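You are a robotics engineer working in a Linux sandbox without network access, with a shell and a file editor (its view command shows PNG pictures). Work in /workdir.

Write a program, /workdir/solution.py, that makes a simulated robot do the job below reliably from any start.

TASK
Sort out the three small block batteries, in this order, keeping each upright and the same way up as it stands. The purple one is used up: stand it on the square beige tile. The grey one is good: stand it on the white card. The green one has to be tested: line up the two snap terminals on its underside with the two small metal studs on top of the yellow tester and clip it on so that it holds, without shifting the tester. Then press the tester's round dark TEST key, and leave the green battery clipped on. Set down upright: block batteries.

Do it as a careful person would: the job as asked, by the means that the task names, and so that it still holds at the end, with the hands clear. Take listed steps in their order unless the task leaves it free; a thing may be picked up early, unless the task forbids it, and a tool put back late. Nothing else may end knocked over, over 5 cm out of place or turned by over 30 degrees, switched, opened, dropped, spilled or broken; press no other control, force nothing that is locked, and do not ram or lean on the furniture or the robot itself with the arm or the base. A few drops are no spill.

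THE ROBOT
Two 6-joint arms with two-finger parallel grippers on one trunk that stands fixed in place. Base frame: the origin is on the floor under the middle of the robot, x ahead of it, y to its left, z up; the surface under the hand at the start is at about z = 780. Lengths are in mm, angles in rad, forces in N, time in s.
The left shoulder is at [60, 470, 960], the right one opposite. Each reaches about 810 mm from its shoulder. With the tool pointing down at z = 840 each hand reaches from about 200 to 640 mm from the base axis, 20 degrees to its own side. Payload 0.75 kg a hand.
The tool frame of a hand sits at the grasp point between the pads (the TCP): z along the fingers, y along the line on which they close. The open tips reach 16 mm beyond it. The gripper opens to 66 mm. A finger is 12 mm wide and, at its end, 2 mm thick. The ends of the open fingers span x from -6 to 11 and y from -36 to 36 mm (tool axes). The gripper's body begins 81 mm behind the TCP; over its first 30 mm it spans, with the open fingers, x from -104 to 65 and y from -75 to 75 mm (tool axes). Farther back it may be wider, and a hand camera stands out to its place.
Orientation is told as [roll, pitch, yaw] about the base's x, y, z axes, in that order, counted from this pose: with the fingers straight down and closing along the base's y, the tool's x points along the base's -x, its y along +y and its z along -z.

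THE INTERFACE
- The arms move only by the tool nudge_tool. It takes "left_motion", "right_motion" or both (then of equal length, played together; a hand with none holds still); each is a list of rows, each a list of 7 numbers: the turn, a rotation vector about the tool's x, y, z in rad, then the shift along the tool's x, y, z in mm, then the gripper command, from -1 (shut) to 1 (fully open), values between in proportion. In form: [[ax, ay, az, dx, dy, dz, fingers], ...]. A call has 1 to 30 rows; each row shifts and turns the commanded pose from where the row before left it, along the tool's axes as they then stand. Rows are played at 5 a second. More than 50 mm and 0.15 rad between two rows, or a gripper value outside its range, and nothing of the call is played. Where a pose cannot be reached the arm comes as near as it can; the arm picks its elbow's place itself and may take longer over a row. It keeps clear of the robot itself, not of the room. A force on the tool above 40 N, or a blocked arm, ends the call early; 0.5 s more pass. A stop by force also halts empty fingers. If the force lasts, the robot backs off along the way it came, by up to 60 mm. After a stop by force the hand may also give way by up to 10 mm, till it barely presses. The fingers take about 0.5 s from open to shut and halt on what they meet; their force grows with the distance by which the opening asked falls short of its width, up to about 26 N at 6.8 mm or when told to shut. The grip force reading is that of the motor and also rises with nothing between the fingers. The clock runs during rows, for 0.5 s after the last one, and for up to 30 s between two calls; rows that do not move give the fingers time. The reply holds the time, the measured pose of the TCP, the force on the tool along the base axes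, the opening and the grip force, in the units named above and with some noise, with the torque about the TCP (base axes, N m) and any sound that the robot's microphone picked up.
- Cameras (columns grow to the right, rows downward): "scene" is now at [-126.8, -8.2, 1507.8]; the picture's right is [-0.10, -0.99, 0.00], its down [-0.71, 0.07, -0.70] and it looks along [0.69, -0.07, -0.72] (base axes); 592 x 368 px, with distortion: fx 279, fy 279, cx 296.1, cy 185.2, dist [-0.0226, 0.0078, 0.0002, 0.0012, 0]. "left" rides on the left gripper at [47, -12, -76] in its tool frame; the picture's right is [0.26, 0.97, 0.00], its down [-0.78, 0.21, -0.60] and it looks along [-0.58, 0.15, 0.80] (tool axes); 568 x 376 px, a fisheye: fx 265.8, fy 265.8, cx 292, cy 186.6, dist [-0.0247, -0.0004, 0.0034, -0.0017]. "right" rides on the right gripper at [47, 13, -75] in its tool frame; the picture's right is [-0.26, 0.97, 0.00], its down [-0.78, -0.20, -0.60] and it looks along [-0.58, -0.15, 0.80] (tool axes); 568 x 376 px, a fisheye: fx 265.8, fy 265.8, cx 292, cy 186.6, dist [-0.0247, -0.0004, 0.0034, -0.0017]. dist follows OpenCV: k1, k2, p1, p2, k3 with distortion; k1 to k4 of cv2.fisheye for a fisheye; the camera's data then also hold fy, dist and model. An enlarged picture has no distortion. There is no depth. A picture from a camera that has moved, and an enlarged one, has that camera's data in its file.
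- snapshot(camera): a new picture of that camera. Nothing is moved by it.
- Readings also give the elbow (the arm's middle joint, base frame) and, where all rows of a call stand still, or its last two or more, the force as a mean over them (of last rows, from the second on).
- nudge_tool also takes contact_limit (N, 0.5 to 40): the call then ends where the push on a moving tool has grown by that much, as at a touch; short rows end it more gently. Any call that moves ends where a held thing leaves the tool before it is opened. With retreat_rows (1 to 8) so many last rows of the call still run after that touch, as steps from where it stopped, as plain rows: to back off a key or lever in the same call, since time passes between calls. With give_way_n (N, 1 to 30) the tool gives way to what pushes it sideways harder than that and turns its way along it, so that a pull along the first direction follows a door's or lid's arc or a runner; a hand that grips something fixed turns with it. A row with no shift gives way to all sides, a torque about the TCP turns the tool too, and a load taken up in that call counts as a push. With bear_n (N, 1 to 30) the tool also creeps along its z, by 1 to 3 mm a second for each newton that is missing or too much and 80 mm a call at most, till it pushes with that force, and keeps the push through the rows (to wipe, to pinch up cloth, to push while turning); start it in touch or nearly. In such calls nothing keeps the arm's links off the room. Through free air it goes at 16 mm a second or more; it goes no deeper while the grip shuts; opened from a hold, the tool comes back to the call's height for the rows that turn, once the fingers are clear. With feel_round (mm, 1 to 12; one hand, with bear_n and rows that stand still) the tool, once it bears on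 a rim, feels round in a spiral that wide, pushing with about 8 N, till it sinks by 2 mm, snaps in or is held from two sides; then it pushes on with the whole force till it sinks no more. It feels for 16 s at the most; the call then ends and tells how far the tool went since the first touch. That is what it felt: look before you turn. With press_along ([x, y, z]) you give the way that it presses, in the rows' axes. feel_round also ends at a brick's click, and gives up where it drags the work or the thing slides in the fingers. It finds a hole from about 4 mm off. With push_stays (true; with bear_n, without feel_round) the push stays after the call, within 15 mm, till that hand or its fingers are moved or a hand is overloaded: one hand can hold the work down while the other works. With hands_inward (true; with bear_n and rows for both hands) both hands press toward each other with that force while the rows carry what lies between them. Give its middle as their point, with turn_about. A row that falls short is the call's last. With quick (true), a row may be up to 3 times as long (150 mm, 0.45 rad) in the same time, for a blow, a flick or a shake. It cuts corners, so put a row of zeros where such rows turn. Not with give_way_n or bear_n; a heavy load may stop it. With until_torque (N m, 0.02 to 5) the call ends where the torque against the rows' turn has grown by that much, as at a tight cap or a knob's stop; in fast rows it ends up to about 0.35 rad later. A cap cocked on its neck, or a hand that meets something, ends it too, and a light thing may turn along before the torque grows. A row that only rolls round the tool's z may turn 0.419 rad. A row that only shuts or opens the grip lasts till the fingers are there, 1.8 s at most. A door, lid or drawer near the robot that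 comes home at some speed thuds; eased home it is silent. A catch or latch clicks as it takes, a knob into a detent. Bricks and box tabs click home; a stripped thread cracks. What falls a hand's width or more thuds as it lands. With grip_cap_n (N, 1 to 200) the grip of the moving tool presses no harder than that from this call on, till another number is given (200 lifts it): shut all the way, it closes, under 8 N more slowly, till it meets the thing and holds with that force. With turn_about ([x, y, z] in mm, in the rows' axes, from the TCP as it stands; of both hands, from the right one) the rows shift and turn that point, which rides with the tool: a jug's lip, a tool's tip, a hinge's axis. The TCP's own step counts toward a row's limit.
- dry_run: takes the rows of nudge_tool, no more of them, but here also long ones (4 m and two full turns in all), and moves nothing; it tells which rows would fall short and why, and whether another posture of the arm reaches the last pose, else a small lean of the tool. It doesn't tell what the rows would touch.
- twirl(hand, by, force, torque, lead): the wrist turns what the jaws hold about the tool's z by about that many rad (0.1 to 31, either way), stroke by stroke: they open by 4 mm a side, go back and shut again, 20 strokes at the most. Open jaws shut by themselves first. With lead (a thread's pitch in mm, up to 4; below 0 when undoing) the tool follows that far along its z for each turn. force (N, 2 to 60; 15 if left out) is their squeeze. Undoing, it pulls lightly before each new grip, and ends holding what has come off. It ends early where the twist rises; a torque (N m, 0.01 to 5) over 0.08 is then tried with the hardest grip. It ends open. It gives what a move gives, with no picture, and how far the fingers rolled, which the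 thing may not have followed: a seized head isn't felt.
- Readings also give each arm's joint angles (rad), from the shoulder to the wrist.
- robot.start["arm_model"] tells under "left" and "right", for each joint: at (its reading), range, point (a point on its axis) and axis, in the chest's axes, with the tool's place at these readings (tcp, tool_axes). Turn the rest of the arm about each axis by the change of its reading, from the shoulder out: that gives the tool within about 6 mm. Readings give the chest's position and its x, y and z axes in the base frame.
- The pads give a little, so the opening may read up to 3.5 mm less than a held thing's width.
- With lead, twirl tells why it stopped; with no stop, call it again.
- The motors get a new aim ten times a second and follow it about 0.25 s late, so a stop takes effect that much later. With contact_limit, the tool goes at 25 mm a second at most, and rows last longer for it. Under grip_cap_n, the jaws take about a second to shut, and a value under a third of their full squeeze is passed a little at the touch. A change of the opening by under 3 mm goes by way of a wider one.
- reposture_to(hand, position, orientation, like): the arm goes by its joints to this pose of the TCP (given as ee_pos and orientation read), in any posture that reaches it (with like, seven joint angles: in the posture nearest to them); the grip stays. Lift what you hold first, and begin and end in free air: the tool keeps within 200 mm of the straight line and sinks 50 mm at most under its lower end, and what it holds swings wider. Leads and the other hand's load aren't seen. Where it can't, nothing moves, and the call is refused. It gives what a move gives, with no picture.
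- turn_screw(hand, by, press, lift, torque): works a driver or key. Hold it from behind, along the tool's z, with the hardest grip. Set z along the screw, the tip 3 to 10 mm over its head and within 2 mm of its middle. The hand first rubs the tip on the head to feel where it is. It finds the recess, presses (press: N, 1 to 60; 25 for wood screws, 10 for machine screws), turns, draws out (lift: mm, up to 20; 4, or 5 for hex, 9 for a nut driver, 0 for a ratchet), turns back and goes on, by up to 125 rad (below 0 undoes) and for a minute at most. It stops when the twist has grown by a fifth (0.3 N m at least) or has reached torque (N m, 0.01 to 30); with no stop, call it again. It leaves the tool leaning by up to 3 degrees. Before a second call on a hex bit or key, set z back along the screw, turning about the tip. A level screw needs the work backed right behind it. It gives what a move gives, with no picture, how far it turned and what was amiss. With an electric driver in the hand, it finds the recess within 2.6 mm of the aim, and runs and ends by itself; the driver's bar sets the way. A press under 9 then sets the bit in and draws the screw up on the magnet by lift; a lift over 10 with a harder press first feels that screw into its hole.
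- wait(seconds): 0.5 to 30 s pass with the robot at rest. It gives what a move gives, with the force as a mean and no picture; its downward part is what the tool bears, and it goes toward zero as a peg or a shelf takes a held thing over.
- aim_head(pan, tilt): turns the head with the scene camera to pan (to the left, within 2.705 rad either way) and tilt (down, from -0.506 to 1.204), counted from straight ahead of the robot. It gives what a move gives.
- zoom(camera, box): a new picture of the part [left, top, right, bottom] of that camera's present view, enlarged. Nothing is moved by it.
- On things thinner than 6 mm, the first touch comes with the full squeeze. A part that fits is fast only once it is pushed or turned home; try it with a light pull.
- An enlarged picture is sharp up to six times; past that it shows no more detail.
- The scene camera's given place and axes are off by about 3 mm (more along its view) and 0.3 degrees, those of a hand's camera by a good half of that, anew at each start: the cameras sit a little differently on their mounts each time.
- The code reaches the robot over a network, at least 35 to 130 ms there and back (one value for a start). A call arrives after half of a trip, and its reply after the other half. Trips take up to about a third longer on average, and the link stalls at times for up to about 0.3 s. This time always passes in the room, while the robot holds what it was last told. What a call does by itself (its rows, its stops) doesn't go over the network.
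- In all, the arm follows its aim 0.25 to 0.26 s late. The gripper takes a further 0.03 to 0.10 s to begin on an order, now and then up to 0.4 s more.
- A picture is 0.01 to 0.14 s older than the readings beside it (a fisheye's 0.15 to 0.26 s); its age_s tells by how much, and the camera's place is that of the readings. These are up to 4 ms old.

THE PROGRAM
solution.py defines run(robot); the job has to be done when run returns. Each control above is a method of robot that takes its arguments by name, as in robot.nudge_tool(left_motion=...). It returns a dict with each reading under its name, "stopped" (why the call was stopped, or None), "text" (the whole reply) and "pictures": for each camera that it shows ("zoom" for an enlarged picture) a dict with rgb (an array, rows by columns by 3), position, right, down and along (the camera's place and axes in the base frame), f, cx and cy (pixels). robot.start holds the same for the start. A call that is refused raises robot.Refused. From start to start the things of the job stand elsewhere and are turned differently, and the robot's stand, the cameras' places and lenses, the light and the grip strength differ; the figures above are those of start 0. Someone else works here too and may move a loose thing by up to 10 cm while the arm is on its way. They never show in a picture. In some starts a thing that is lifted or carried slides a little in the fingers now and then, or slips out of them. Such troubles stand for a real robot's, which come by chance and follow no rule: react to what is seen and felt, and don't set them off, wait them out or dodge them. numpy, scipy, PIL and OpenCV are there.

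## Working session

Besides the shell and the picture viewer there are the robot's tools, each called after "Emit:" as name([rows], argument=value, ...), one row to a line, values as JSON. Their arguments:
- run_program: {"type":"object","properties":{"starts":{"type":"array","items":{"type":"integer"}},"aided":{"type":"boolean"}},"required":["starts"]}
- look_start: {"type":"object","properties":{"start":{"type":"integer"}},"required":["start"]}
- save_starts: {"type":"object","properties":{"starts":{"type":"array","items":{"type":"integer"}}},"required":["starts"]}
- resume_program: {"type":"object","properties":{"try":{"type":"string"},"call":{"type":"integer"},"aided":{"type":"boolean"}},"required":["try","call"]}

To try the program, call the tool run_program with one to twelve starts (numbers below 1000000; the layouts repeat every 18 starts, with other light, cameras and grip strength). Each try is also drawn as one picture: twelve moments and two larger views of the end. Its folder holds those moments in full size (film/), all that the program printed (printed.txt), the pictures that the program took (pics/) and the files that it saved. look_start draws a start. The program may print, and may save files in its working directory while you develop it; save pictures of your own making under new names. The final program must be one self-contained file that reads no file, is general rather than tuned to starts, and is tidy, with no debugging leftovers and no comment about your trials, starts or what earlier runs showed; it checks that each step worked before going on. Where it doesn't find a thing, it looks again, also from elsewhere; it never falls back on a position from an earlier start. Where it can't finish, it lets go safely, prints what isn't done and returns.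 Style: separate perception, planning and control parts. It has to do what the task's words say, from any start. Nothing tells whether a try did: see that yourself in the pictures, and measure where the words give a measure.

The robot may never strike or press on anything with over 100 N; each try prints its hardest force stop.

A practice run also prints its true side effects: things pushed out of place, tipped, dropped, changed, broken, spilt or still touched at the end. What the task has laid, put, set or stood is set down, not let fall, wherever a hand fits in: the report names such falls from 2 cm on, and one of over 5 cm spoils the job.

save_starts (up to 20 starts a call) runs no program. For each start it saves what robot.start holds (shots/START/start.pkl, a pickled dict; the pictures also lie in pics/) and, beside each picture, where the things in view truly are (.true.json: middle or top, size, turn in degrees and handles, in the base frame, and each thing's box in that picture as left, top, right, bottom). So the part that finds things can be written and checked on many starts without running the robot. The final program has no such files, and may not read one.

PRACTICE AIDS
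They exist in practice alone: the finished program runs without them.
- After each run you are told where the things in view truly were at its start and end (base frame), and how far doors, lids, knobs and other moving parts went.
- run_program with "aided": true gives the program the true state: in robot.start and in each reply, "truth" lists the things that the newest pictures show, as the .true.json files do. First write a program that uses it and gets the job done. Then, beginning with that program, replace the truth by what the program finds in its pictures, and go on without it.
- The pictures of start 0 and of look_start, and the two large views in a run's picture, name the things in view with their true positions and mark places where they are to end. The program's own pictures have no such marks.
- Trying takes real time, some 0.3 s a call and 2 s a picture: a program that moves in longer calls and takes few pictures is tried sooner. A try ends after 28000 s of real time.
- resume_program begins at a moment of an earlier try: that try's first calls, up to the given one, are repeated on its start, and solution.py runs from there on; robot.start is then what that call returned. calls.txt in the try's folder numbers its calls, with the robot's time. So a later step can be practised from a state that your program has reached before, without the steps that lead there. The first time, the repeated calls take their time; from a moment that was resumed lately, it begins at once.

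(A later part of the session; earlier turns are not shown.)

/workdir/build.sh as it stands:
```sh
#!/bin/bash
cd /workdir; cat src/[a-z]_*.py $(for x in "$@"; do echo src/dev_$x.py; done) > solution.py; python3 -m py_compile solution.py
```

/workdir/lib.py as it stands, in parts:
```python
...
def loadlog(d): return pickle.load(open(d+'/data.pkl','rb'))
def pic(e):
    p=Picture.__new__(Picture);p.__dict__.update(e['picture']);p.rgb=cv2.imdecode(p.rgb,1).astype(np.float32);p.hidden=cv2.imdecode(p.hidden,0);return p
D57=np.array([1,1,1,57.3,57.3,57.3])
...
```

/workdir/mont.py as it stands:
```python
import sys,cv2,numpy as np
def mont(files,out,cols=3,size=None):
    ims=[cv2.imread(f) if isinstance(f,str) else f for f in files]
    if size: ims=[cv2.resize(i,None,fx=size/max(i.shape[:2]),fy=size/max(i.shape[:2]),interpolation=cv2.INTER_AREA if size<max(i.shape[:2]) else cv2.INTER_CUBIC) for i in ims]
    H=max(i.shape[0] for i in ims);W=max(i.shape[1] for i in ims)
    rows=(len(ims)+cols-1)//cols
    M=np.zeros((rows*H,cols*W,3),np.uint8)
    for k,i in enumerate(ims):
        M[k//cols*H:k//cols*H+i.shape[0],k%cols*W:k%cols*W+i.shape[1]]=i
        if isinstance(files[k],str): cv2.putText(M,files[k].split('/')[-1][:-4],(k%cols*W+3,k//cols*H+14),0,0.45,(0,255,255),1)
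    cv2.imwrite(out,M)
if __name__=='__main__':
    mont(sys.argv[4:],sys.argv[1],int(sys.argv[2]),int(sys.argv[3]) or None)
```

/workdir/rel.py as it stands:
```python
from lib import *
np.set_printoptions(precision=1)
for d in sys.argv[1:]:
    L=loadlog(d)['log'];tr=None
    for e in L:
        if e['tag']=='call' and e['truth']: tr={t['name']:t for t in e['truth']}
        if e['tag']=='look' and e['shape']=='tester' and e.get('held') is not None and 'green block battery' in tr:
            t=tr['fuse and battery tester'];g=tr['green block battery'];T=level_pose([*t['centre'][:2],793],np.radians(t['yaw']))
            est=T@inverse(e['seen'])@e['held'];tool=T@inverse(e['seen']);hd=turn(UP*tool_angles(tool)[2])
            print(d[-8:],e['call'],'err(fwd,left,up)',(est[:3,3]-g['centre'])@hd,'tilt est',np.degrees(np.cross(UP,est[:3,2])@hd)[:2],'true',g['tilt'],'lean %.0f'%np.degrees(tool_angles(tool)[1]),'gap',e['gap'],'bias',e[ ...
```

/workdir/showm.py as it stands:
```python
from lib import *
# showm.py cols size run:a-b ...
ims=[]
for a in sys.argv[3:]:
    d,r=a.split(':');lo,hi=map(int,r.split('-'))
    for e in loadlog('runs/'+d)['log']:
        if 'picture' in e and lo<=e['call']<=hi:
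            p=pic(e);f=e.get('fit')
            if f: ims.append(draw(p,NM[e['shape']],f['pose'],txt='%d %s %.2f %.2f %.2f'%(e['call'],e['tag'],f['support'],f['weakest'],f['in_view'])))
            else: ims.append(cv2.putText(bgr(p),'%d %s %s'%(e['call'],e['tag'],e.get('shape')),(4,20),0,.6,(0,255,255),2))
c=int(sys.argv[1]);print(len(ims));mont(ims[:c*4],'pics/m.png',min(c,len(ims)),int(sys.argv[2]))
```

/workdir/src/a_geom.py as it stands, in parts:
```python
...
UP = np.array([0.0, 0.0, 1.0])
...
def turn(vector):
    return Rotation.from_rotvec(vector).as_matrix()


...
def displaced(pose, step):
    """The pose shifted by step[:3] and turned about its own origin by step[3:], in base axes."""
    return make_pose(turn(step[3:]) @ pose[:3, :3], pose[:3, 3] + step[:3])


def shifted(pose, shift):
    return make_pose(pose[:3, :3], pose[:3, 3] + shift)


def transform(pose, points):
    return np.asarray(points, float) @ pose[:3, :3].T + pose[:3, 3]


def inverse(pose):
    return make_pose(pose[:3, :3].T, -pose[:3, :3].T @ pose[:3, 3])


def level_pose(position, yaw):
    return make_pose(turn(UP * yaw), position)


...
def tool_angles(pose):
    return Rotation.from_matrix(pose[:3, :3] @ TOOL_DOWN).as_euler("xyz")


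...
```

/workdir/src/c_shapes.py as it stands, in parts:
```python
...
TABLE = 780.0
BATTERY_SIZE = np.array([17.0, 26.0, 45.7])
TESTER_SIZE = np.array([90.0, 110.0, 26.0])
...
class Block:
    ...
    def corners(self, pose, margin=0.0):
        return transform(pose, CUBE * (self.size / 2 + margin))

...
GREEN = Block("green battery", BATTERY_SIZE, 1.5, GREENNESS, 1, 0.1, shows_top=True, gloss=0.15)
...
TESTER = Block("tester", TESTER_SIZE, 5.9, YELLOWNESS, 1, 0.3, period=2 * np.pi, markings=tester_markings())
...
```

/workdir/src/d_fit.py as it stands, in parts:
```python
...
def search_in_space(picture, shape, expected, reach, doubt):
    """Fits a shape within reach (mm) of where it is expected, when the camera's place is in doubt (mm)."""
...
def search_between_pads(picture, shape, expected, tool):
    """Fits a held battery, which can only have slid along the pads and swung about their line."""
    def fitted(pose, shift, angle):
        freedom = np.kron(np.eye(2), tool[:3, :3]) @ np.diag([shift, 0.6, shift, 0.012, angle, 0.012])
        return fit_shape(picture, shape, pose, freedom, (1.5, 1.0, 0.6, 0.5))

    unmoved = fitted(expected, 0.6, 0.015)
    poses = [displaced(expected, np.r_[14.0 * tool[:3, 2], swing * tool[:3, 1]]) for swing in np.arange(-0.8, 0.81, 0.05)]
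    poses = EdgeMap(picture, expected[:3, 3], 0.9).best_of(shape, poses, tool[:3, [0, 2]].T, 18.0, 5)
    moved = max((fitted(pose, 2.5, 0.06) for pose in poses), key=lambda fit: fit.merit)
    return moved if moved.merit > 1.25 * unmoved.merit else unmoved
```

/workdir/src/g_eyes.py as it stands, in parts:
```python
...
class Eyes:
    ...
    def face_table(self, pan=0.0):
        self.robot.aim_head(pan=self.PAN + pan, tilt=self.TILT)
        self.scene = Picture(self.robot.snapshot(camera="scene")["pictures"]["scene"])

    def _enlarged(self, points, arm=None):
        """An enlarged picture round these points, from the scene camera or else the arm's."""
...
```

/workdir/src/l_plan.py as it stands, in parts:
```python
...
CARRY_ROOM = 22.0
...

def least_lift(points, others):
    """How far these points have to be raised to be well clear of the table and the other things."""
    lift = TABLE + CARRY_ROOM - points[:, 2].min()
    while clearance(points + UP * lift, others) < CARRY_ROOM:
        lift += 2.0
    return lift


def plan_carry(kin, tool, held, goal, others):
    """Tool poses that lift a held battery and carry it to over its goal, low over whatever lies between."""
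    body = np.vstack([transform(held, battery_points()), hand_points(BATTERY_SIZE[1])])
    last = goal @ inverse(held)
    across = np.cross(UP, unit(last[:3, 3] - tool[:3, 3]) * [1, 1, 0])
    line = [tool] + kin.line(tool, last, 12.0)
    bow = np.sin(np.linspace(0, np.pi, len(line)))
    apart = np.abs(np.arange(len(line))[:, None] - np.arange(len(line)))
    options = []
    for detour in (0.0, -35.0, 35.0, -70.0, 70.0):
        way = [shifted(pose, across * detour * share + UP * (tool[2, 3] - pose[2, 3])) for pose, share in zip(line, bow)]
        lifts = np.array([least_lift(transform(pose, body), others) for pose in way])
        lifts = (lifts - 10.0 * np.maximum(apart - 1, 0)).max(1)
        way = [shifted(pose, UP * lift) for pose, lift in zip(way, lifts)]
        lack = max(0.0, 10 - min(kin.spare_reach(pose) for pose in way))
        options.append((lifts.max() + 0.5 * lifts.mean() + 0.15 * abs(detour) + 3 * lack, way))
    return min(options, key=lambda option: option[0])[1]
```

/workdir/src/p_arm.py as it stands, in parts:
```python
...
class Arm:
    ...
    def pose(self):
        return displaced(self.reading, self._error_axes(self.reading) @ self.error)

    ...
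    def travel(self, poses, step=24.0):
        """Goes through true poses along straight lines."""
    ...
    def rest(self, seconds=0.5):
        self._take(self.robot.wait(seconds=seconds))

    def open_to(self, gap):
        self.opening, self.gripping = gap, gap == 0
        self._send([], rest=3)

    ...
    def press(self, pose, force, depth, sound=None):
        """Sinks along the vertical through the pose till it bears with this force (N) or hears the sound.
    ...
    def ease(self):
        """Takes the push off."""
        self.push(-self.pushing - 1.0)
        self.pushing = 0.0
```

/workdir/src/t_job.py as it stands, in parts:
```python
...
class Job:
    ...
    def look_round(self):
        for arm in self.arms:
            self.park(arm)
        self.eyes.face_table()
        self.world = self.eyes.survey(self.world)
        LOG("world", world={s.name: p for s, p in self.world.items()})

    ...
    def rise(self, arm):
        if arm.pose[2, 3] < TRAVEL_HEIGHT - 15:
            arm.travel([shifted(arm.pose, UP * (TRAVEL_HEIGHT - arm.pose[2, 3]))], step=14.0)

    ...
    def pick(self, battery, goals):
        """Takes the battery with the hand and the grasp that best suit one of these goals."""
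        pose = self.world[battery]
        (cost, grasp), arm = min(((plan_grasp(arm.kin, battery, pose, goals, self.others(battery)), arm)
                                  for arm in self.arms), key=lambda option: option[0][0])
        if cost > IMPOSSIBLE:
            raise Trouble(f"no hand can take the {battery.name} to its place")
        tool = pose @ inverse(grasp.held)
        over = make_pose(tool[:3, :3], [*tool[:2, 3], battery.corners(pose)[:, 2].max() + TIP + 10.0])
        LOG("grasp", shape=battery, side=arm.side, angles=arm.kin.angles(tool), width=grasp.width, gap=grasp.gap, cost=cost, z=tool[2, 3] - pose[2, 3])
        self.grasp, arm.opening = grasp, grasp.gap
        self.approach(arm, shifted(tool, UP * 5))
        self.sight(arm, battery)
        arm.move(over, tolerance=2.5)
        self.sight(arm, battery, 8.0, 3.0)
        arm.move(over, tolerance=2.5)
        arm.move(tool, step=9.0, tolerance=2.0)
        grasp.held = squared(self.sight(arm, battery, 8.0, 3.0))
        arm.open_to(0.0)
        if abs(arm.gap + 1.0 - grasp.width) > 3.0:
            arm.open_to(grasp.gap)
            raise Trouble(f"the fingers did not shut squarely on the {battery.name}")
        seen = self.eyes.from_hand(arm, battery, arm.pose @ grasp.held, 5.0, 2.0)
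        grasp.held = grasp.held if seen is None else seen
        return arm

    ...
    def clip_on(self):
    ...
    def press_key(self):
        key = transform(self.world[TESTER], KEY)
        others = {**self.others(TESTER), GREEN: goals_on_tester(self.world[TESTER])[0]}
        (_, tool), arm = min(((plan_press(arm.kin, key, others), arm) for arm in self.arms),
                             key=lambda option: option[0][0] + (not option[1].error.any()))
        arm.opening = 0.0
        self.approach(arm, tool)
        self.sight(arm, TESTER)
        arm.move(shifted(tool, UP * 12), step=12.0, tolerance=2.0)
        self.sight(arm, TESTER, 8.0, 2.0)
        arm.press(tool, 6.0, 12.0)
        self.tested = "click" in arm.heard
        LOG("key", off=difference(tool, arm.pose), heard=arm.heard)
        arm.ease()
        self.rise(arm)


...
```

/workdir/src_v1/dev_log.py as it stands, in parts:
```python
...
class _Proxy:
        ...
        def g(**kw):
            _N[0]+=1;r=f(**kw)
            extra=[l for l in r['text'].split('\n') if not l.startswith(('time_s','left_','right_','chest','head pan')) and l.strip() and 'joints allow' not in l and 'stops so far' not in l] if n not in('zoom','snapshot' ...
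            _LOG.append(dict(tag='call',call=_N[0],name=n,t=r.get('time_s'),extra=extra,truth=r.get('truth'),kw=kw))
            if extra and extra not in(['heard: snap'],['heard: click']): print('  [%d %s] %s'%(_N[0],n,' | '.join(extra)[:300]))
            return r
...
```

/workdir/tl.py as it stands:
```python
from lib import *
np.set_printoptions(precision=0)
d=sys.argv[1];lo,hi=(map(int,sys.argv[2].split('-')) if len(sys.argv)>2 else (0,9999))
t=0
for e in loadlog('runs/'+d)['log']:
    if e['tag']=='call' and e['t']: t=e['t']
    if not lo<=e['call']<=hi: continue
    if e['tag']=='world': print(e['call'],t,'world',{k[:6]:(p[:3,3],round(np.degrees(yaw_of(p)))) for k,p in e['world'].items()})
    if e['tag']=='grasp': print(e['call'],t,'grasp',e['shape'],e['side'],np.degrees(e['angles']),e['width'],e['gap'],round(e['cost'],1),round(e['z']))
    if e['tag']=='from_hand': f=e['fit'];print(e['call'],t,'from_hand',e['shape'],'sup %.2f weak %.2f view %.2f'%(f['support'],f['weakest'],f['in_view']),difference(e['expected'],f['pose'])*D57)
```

```bash
cd /workdir; cat > src/dev_lift.py <<'EOF'

def _lift_run(robot):
    job=Job(robot);job.look_round()
    def release(arm):
        def show(tag):
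            arm.rest();r=robot.snapshot(camera='scene')
            print(tag,'z',arm.pose[2,3],'F',arm.force,'gap',arm.gap,[(t['name'][:8],t['centre'],t.get('tilt')) for t in r['truth'] if 'green' in t['name'] or 'tester' in t['name']])
        show('snapped');arm.ease();show('eased');p=arm.pose
        for h in (4,8,14,25):
            arm.travel([shifted(p,UP*h)],step=3.0);show('lift %d'%h)
        job.eyes.face_table();job.eyes._enlarged(TESTER.corners(job.world[TESTER],40))
        arm.travel([shifted(p,UP*2)],step=3.0);arm.open_to(job.grasp.gap);job.rise(arm);show('end')
    job.release=release
    job.clip_on()
_run=_lift_run
EOF
./build.sh log lift; python3 tl.py 014_start21 150-260 | sed 's/array//g' | cut -c1-260;python3 tl.py 014_start26 150-260 | sed 's/array//g' | cut -c1-260; python3 rel.py runs/014* | awk '{print $1,$2,$3,$4,$5,$6,$7}' | awk '{a[$1]=$0} END{for(k in a)print a[k]}'
```

```text
167 175.4 world {'tile': (([383., 281., 784.]), 59), 'card': (([ 295., -379.,  780.]), 8), 'tester': (([283.,  20., 793.]), 15), 'purple': (([383., 280., 811.]), 60), 'grey b': (([ 295., -378.,  803.]), 23), 'green ': (([267., -15., 829.]), 13)}
170 183.4 from_hand tester sup 1.00 weak 1.00 view 0.75 [-2.  1. -0. -0.  1.  0.]
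175 188.5 from_hand tester sup 1.00 weak 1.00 view 0.62 [ 0. -0.  0.  0.  0. -0.]
202 214.3 world {'tile': (([383., 281., 784.]), 59), 'card': (([ 295., -379.,  780.]), 8), 'tester': (([283.,  19., 793.]), 15), 'purple': (([383., 281., 811.]), 60), 'grey b': (([ 295., -378.,  803.]), 23), 'green ': (([267., -16., 829.]), 13)}
168 174.1 world {'tile': (([463., 257., 784.]), 82), 'card': (([ 403., -314.,  780.]), 138), 'tester': (([421., -87., 793.]), 104), 'purple': (([464., 257., 811.]), 61), 'grey b': (([ 403., -315.,  803.]), 41), 'green ': (([ 457., -104.,  829.]), -78)}
171 181.6 from_hand tester sup 1.00 weak 0.96 view 0.74 [ 0.  1.  0.  0. -0. -0.]
176 186.5 from_hand tester sup 1.00 weak 1.00 view 0.68 [ 0. -0.  0.  0.  0.  0.]
201 209.2 world {'tile': (([463., 257., 784.]), 82), 'card': (([ 403., -314.,  780.]), 138), 'tester': (([421., -87., 793.]), 104), 'purple': (([464., 257., 811.]), 61), 'grey b': (([ 403., -315.,  803.]), 41), 'green ': (([ 457., -104.,  829.]), -78)}
_start30 151 err(fwd,left,up) [ 0.6 0.2 -0.4]
_start21 146 err(fwd,left,up) [ 1.7 -0.6 -1.2]
_start31 148 err(fwd,left,up) [ 1.1 -0.1 -0.6]
_start22 152 err(fwd,left,up) [ 1.2 -0. -1.4]
_start32 142 err(fwd,left,up) [ 1.3 -0.5 -1.3]
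_start23 144 err(fwd,left,up) [ 1.5 -0.3 -1.
_start24 150 err(fwd,left,up) [ 0.9 0. -1.8]
_start25 150 err(fwd,left,up) [ 1.6 -0.7 -1.2]
_start26 146 err(fwd,left,up) [-0.3 -0.3 -1.4] tilt
_start27 147 err(fwd,left,up) [ 1.2 -1. -2.3]
_start28 143 err(fwd,left,up) [ 1.6 0.3 -1.3]
_start29 150 err(fwd,left,up) [ 1. 0.3 -1.2]
```

Emit:
run_program(starts=[21], aided=true)

```text
start 21: the program ran to its end; ended at 87 s after 85 calls; force stops 0; side effects: none; picture: runs/016_start21/film.png
truly, at the start (base frame, mm): purple block battery middle [375.0, 145.0, 803.0], turned -111.0 degrees; ceramic tile middle [384.0, 284.0, 784.0], turned 149.0 degrees; grey block battery middle [382.0, -340.0, 803.0], turned -178.0 degrees; job card middle [297.0, -378.0, 780.0], turned 8.0 degrees; fuse and battery tester middle [284.0, 22.0, 795.0], turned 15.0 degrees; test key middle [300.0, 49.0, 806.0], slid to -0.0 (shut 0.0, open 2.0); green block battery middle [410.0, -160.0, 803.0], turned 180.0 degrees; spare 2 A fuse middle [510.0, -155.0, 783.0], turned 144.0 degrees; relay board middle [580.0, -240.0, 788.0], turned 166.0 degrees; sleeved mains lead middle [638.0, -445.0, 826.0]; cord cover plate middle [622.0, -467.0, 818.0], turned 164.0 degrees; mains connector middle [653.0, -418.0, 808.0], turned 180.0 degrees; sleeved earth link middle [551.0, 63.0, 783.0], turned -161.0 degrees; fitted fuse middle [690.0, -412.0, 808.0], turned 180.0 degrees; tuner board middle [570.0, 146.0, 786.0], turned 180.0 degrees; board holder jaw middle [720.0, -179.0, 822.0], slid to -0.0 (shut 0.0, open 22.0)
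truly, at the end (base frame, mm): purple block battery middle [375.0, 145.0, 803.0], turned -111.0 degrees; ceramic tile middle [384.0, 284.0, 784.0], turned 149.0 degrees; grey block battery middle [382.0, -340.0, 803.0], turned -178.0 degrees; job card middle [297.0, -378.0, 780.0], turned 8.0 degrees; fuse and battery tester middle [283.0, 22.0, 795.0], turned 15.0 degrees; test key middle [299.0, 49.0, 806.0], slid to -0.0 (shut 0.0, open 2.0); green block battery middle [267.0, -14.0, 830.0], turned -165.0 degrees; spare 2 A fuse middle [510.0, -155.0, 783.0], turned 144.0 degrees; sleeved earth link middle [551.0, 63.0, 783.0], turned -161.0 degrees; button board middle [580.0, 630.0, 786.0], turned -163.0 degrees; paste spreader middle [550.0, 430.0, 784.0], turned 156.0 degrees; thermal paste tin middle [515.0, 345.0, 789.0], turned 180.0 degrees; tuner board middle [570.0, 146.0, 786.0], turned 180.0 degrees; ink pad middle [640.0, 730.0, 785.0], turned -167.0 degrees; spare heat sink middle [530.0, 260.0, 791.0], turned -90.0 degrees; solder reel middle [644.0, 40.0, 813.0], turned 180.0 degrees
truly, parts that move: test key slides from 0 (shut) to 2 (open) mm: -0 at the start, -0 to -0 on the way, -0 at the end; board holder jaw slides from 0 (shut) to 22 (open) mm: -0 at the start, -0 to -0 on the way, -0 at the end
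  clip [59] [ 0.2  0.9 -0.3  0.6 -0.3 -0.2] 0.0 heard: snap
snapped z 833.100055881415 F [-2.8 -2.9 12.1] gap 16.0 [('fuse and', [284.0, 22.0, 795.0], 0), ('green bl', [268.0, -15.0, 830.0], 3)]
eased z 833.200055881415 F [-3.6 -2.8  8.1] gap 16.0 [('fuse and', [284.0, 22.0, 795.0], 0), ('green bl', [268.0, -15.0, 830.0], 2)]
lift 4 z 835.600055881415 F [-1.7 -0.4 -8.9] gap 16.0 [('fuse and', [286.0, 21.0, 797.0], 0), ('green bl', [270.0, -15.0, 832.0], 2)]
lift 8 z 840.800055881415 F [ 7.1 14.4 -7. ] gap 16.0 [('fuse and', [283.0, 23.0, 802.0], 0), ('green bl', [267.0, -13.0, 837.0], 2)]
lift 14 z 846.300055881415 F [ 4.6 11.7 -9.9] gap 16.0 [('fuse and', [284.0, 23.0, 808.0], 0), ('green bl', [267.0, -13.0, 842.0], 3)]
lift 25 z 856.5000558814149 F [  0.9   3.4 -11.6] gap 16.0 [('fuse and', [285.0, 20.0, 818.0], 0), ('green bl', [268.0, -17.0, 853.0], 2)]
end z 928.800055881415 F [ 1.6  1.9 -7.8] gap 40.9 [('fuse and', [283.0, 22.0, 795.0], 0), ('green bl', [267.0, -14.0, 830.0], 0)]
```

```bash
cd /workdir; cat > kp.py <<'EOF'
from lib import *
np.set_printoptions(precision=1)
for d in sys.argv[1:]:
    L=loadlog('runs/'+d)['log'];k=[i for i,e in enumerate(L) if e['tag']=='key'][0]
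    i=max(j for j in range(k) if L[j]['tag']=='look');print(d,'lean',np.degrees(tool_angles(L[i]['pose'])),'err',L[i]['error']*D57)
    s=None;tr=None
    for e in L[i:k+1]:
        if e['tag']=='send': s=e
        if e['tag']=='call' and e['truth']: tr={t['name']:t for t in e['truth']}
        if e['tag']=='press': print('  ',e['call'],e['miss'][:3],e['pushing'],'F',s['force'],'gap',s['gap'],tr and tr.get('test key',{}).get('centre'),tr and {k:v for k,v in tr.get('test key',{}).items() if 'slid' in k or 'at' == k})
EOF
python3 kp.py 014_start21 014_start26 015_start42 015_start35; python3 showm.py 4 400 014_start21:170-176 014_start26:170-177
```

```text
014_start21 lean [  0.   -0.2 -60.5] err [ 3.6 -3.5 -3.9 -0.4 -0.2 -1.7]
   177 [0.8 0.2 9.8] 0.0 F [ 1.4 -5.2  3.7] gap 0.0 [300.0, 49.0, 806.0] {}
   178 [-0.3 -0.3  8.6] 0.0 F [ 3.1 -2.9  5.3] gap 0.0 [300.0, 49.0, 806.0] {}
   179 [-1.   0.5  6.8] 0.0 F [ 3.1 -3.7  4.9] gap 0.0 [300.0, 49.0, 806.0] {}
   180 [-0.1  0.8  4.2] 0.0 F [-3.1  3.   4.6] gap 0.0 [300.0, 49.0, 806.0] {}
   181 [-0.   0.7  2.5] 0.0 F [-3.3  4.7  4.3] gap 0.0 [300.0, 49.0, 806.0] {}
   182 [0.2 0.6 1.2] 0.0 F [-3.1  2.9  4.7] gap 0.0 [300.0, 49.0, 806.0] {}
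   183 [ 0.1  0.3 -1.7] 0.0 F [-2.5  5.2  4.1] gap 0.0 [300.0, 49.0, 806.0] {}
   184 [ 0.7 -1.5 -3.3] 0.0 F [ 3.  -3.6  5.2] gap 0.0 [300.0, 49.0, 806.0] {}
   185 [-1.6  1.2 -5.8] 0.0 F [-2.9  6.9  1.9] gap 0.0 [300.0, 49.0, 806.0] {}
   186 [-0.8 -0.  -7. ] 0.0 F [-4.9  6.   4.8] gap 0.0 [300.0, 49.0, 806.0] {}
   187 [-0.8  0.1 -7.9] 0.0 F [-6.4  8.   6.7] gap 0.0 [300.0, 49.0, 805.0] {}
   188 [-0.1 -0.7 -8.2] 0.0 F [-4.2  3.2 11.7] gap 0.0 [300.0, 49.0, 805.0] {}
   189 [ 0.1 -0.8 -8.3] 2.0 F [ 0.1 -5.3 16.2] gap 0.0 [300.0, 49.0, 805.0] {}
   190 [ 0.2 -0.8 -8.3] 4.0 F [ 1.7 -5.7 19.1] gap 0.0 [300.0, 49.0, 804.0] {}
   191 [ 0.3 -0.8 -8.2] 6.0 F [-2.   0.7 17.7] gap 0.0 [300.0, 48.0, 805.0] {}
014_start26 lean [-0.3 -0.2 50.1] err [ 8.1 -7.6 -3.3  0.9  0.1 -3.4]
   178 [0.6 0.3 8.8] 0.0 F [0.7 2.6 4.7] gap 0.0 [384.0, -72.0, 806.0] {}
   179 [0.5 0.2 8.5] 0.0 F [0.2 1.6 4.6] gap 0.0 [384.0, -72.0, 806.0] {}
   180 [ 0.2 -0.1  5.6] 2.0 F [1.1 1.4 4.6] gap 0.0 [384.0, -72.0, 806.0] {}
   181 [-0.3 -0.9  3.1] 0.0 F [2.9 4.  6.3] gap 0.0 [384.0, -72.0, 806.0] {}
   182 [-0.5 -0.9  1.3] 0.0 F [0.  0.5 5.2] gap 0.0 [384.0, -72.0, 806.0] {}
   183 [ 0.9  0.5 -0.5] 0.0 F [1.7 2.6 5.9] gap 0.0 [384.0, -72.0, 806.0] {}
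   184 [ 0.   0.1 -3.1] 0.0 F [0.6 1.4 5.7] gap 0.0 [384.0, -72.0, 806.0] {}
   185 [ 0.4  0.1 -4.6] 0.0 F [2.6 5.1 6. ] gap 0.0 [384.0, -72.0, 806.0] {}
   186 [ 0.2  0.1 -6. ] 0.0 F [3.8 5.  7. ] gap 0.0 [384.0, -72.0, 805.0] {}
   187 [ 0.1 -0.  -6.7] 0.0 F [2.2 4.2 8.4] gap 0.0 [384.0, -72.0, 805.0] {}
   188 [ 0.2 -0.  -6.8] 2.0 F [11.9 13.7 13.9] gap 0.0 [385.0, -72.0, 805.0] {}
   189 [ 0.2 -0.1 -6.8] 4.0 F [ 4.1  4.  13.9] gap 0.0 [385.0, -72.0, 805.0] {}
   190 [ 0.2 -0.1 -6.8] 6.0 F [11.8 13.4 17.3] gap 0.0 [385.0, -72.0, 805.0] {}
015_start42 lean [ 0.2 -0.  47.5] err [ 6.6 -3.8 -2.9 -3.5  1.5  3.6]
   176 [-0.8 -0.3  9.7] 0.0 F [-3.9 -4.4  3.8] gap 0.0 None None
   177 [ 1.3 -0.2  9.1] 0.0 F [-0.2 -0.3  5.5] gap 0.0 None None
   178 [ 0.5 -1.2  4.9] 2.0 F [3.7 4.6 5.6] gap 0.0 None None
   179 [-0.2 -0.1  3.3] 0.0 F [2.7 1.2 5.1] gap 0.0 None None
   180 [-0.2 -0.1  1.4] 0.0 F [1.9 0.3 5.2] gap 0.0 None None
   181 [-0.3  0.1 -0.2] 0.0 F [1.7 0.8 4.2] gap 0.0 None None
   182 [ 0.5  0.8 -1.7] 0.0 F [3.6 2.8 5. ] gap 0.0 None None
   183 [ 0.4  0.7 -2.7] 0.0 F [3.5 4.3 6.9] gap 0.0 None None
   184 [ 0.7  0.6 -3.9] 0.0 F [2.  2.2 7.8] gap 0.0 None None
   185 [ 0.7  0.6 -4. ] 0.0 F [ 8.3  8.2 11.6] gap 0.0 None None
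   186 [ 0.7  0.6 -4. ] 2.0 F [ 5.5  5.1 12.1] gap 0.0 None None
   187 [ 0.6  0.5 -4. ] 4.0 F [-7.2 -6.5 11. ] gap 0.0 None None
   188 [ 0.7  0.6 -4.1] 6.0 F [13.  13.5 17.4] gap 0.0 None None
015_start35 lean [ -0.3 -17.8  46.3] err [ 0.1  6.4  5.4  2.4 -2.7 -0.5]
   167 [-0.7  0.7 10.1] 0.0 F [-2.2 -3.5  4.4] gap 0.0 None None
   168 [ 0.  -1.   7.9] 0.0 F [4.6 5.6 4.8] gap 0.0 None None
   169 [-0.7  0.6  7.2] 0.0 F [2.9 2.5 4.6] gap 0.0 None None
   170 [-1.   0.1  5.3] 0.0 F [-0.4 -0.4  5.2] gap 0.0 None None
   171 [ 1.7 -0.7  3.2] 0.0 F [-0.9  0.2  5.1] gap 0.0 None None
   172 [ 1.4 -0.1  2.4] 0.0 F [4.2 3.4 6.4] gap 0.0 None None
   173 [ 1.6 -0.1  1.7] 0.0 F [-5.6 -8.   4.5] gap 0.0 None None
   174 [ 1.2 -0.5  1.8] 0.0 F [-4.2 -7.2  4.2] gap 0.0 None None
   175 [ 1.1 -0.6  1.8] 2.0 F [ 2.1 -0.6  9.4] gap 0.0 None None
   176 [ 1.  -0.7  1.7] 4.0 F [15.2 14.2 11.5] gap 0.0 None None
   177 [ 1.  -0.8  1.8] 6.0 F [11.6 11.5 13.2] gap 0.0 None None
4
```

View /workdir/pics/m.png

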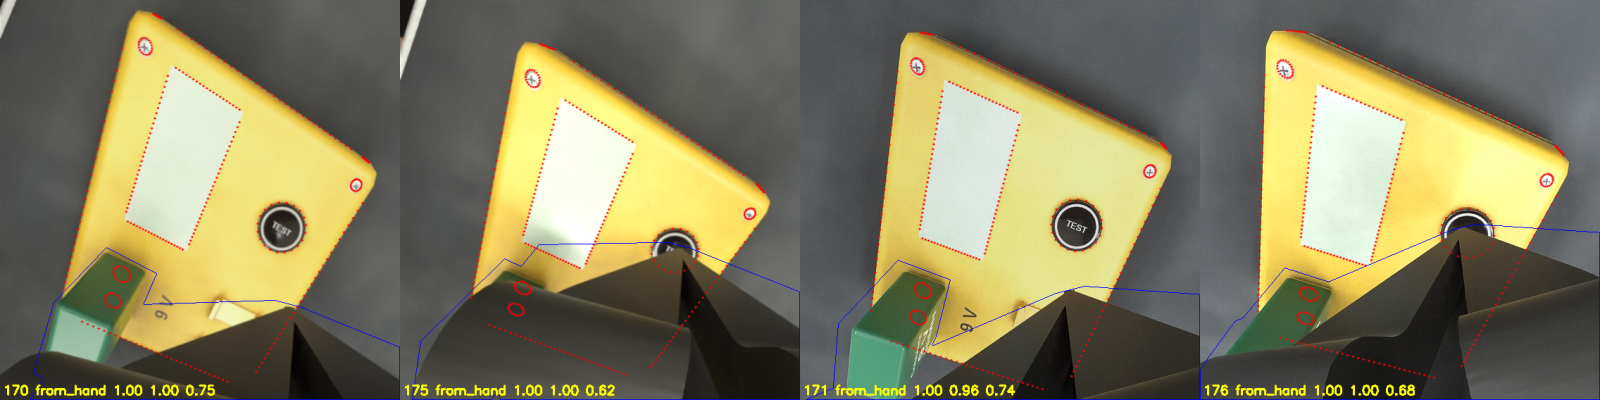

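```bash
cd /workdir; cat > t9.py <<'EOF'
from lib import *
from multiprocessing import Pool
np.set_printoptions(precision=2)
def one(a):
    d,ins=a
    L=loadlog(d)['log'];tr=None;ih=fh=None;out=None
    G=replace(GREEN,size=BATTERY_SIZE-2*np.array(ins))
    for e in L:
        if e['tag']=='call' and e['truth']: tr={t['name']:t for t in e['truth']}
        if e['tag']=='in_hand': ih=e
        if e['tag']=='look' and e['shape']=='tester' and e.get('held') is not None and 'green block battery' in tr: out=(e,ih,tr)
    e,ih,tr=out
    fit=search_between_pads(pic(ih),G,ih['expected'],ih['reading'])
    # free refit, as after the grasp
    p=pic(ih);f2=search_in_space(p,G,fit.pose,5.0,2.0)
    res=[]
    for f in (fit,f2):
        held=inverse(ih['reading'])@f.pose
        t=tr['fuse and battery tester'];g=tr['green block battery'];T=level_pose([*t['centre'][:2],793],np.radians(t['yaw']))
        est=T@inverse(e['seen'])@held;tool=T@inverse(e['seen']);hd=turn(UP*tool_angles(tool)[2])
        res.append(np.r_[(est[:3,3]-g['centre'])@hd,np.degrees(np.cross(UP,est[:3,2])@hd)[:2],e['gap']])
    return np.array(res)
runs=sorted(glob.glob('runs/01[34]_*'))
with Pool(8) as P:
    for ins in [(0,0,0),(.12,.12,.12),(.2,.2,.2),(.3,.3,.3)]:
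        R=np.array(P.map(one,[(d,ins) for d in runs]))
        for k in (0,1):
            for nm,m in (('thin',R[:,0,5]<20),('wide',R[:,0,5]>20)):
                print(ins,k,nm,m.sum(),'mean',R[m,k,:5].mean(0),'sd',R[m,k,:5].std(0))
EOF
nproc; time python3 t9.py
```

```text
2
(0, 0, 0) 0 thin 12 mean [ 0.95 -0.33 -1.25  0.17  0.27] sd [0.81 0.43 0.96 0.27 0.87]
(0, 0, 0) 0 wide 10 mean [ 1.13 -0.   -0.95  0.01 -0.06] sd [0.34 0.36 0.51 0.2  0.28]
(0, 0, 0) 1 thin 12 mean [ 0.94 -0.32 -1.24  0.23  0.28] sd [0.8  0.43 0.93 0.32 0.88]
(0, 0, 0) 1 wide 10 mean [ 1.17 -0.02 -1.02  0.01 -0.02] sd [0.35 0.34 0.49 0.22 0.32]
(0.12, 0.12, 0.12) 0 thin 12 mean [ 0.65 -0.29 -0.8   0.18  0.25] sd [0.69 0.39 0.65 0.21 0.31]
(0.12, 0.12, 0.12) 0 wide 10 mean [ 0.97 -0.03 -0.72  0.07  0.31] sd [0.32 0.35 0.52 0.2  0.28]
(0.12, 0.12, 0.12) 1 thin 12 mean [ 0.49 -0.22 -0.56  0.21  0.3 ] sd [0.62 0.39 0.62 0.33 0.43]
(0.12, 0.12, 0.12) 1 wide 10 mean [ 0.88  0.01 -0.61  0.04  0.28] sd [0.36 0.32 0.45 0.24 0.36]
(0.2, 0.2, 0.2) 0 thin 12 mean [ 0.57 -0.3  -0.72  0.23  0.41] sd [0.67 0.39 0.66 0.26 0.32]
(0.2, 0.2, 0.2) 0 wide 10 mean [ 0.82 -0.04 -0.49  0.1   0.48] sd [0.39 0.35 0.42 0.25 0.41]
(0.2, 0.2, 0.2) 1 thin 12 mean [ 0.28 -0.19 -0.25  0.22  0.45] sd [0.56 0.39 0.63 0.39 0.44]
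(0.2, 0.2, 0.2) 1 wide 10 mean [ 0.65  0.04 -0.29  0.07  0.42] sd [0.38 0.32 0.41 0.28 0.43]
(0.3, 0.3, 0.3) 0 thin 12 mean [ 0.33 -0.24 -0.35  0.14  0.51] sd [0.65 0.4  0.81 0.35 0.43]
(0.3, 0.3, 0.3) 0 wide 10 mean [ 0.69 -0.09 -0.26  0.15  0.68] sd [0.44 0.4  0.7  0.31 0.33]
(0.3, 0.3, 0.3) 1 thin 12 mean [-0.06 -0.12  0.25  0.15  0.53] sd [0.52 0.4  0.69 0.44 0.49]
(0.3, 0.3, 0.3) 1 wide 10 mean [0.33 0.09 0.19 0.08 0.57] sd [0.36 0.33 0.37 0.34 0.37]
real	0m21.456s
user	0m41.279s
sys	0m1.177s
```

```bash
cd /workdir; python3 - <<'EOF'
import re
def sub(f,a,b):
    s=open(f).read();assert s.count(a)==1,(f,a,s.count(a));open(f,'w').write(s.replace(a,b))
sub('src/c_shapes.py','BATTERY_SIZE = np.array([17.0, 26.0, 45.7])','BATTERY_SIZE = np.array([16.6, 25.6, 45.4])')
sub('src/t_job.py','abs(arm.gap + 1.0 - grasp.width) > 3.0','abs(arm.gap + 0.6 - grasp.width) > 3.0')
sub('src/t_job.py','arm.press(tool, 6.0, 12.0)','arm.press(tool, 6.0, 16.0)')
sub('src/l_plan.py','''def least_lift(points, others):
    """How far these points have to be raised to be well clear of the table and the other things."""
    lift = TABLE + CARRY_ROOM - points[:, 2].min()
''','''def least_lift(points, floor, others):
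    """How far these points have to be raised to be above this height and well clear of the other things."""
    lift = floor - points[:, 2].min()
''')
sub('src/l_plan.py','''    last = goal @ inverse(held)
    across''','''    last = goal @ inverse(held)
    floor = max(TABLE + CARRY_ROOM, goal[2, 3] - BATTERY_SIZE[2] / 2 + 0.6 * CARRY_ROOM)
    across''')
sub('src/l_plan.py','''        way = [shifted(pose, across * detour * share + UP * (tool[2, 3] - pose[2, 3])) for pose, share in zip(line, bow)]
        lifts = np.array([least_lift(transform(pose, body), others) for pose in way])''','''        way = [shifted(pose, across * detour * share + UP * (tool[2, 3] - pose[2, 3]))
               for pose, share in zip(line, bow)]
        lifts = np.array([least_lift(transform(pose, body), floor, others) for pose in way])''')
sub('src/d_fit.py','''    poses = [displaced(expected, np.r_[14.0 * tool[:3, 2], swing * tool[:3, 1]]) for swing in np.arange(-0.8, 0.81, 0.05)]
''','''    swings = np.arange(-0.8, 0.81, 0.05)
    poses = [displaced(expected, np.r_[14.0 * tool[:3, 2], swing * tool[:3, 1]]) for swing in swings]
''')
EOF
./build.sh log; sed -n 1,30p runs/015_start37/calls.txt | cut -c1-150 | head -5
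```

```text
1 4.4 s nudge_tool
2 9.0 s nudge_tool
3 10.3 s aim_head
4 10.4 s snapshot
5 10.4 s zoom
```

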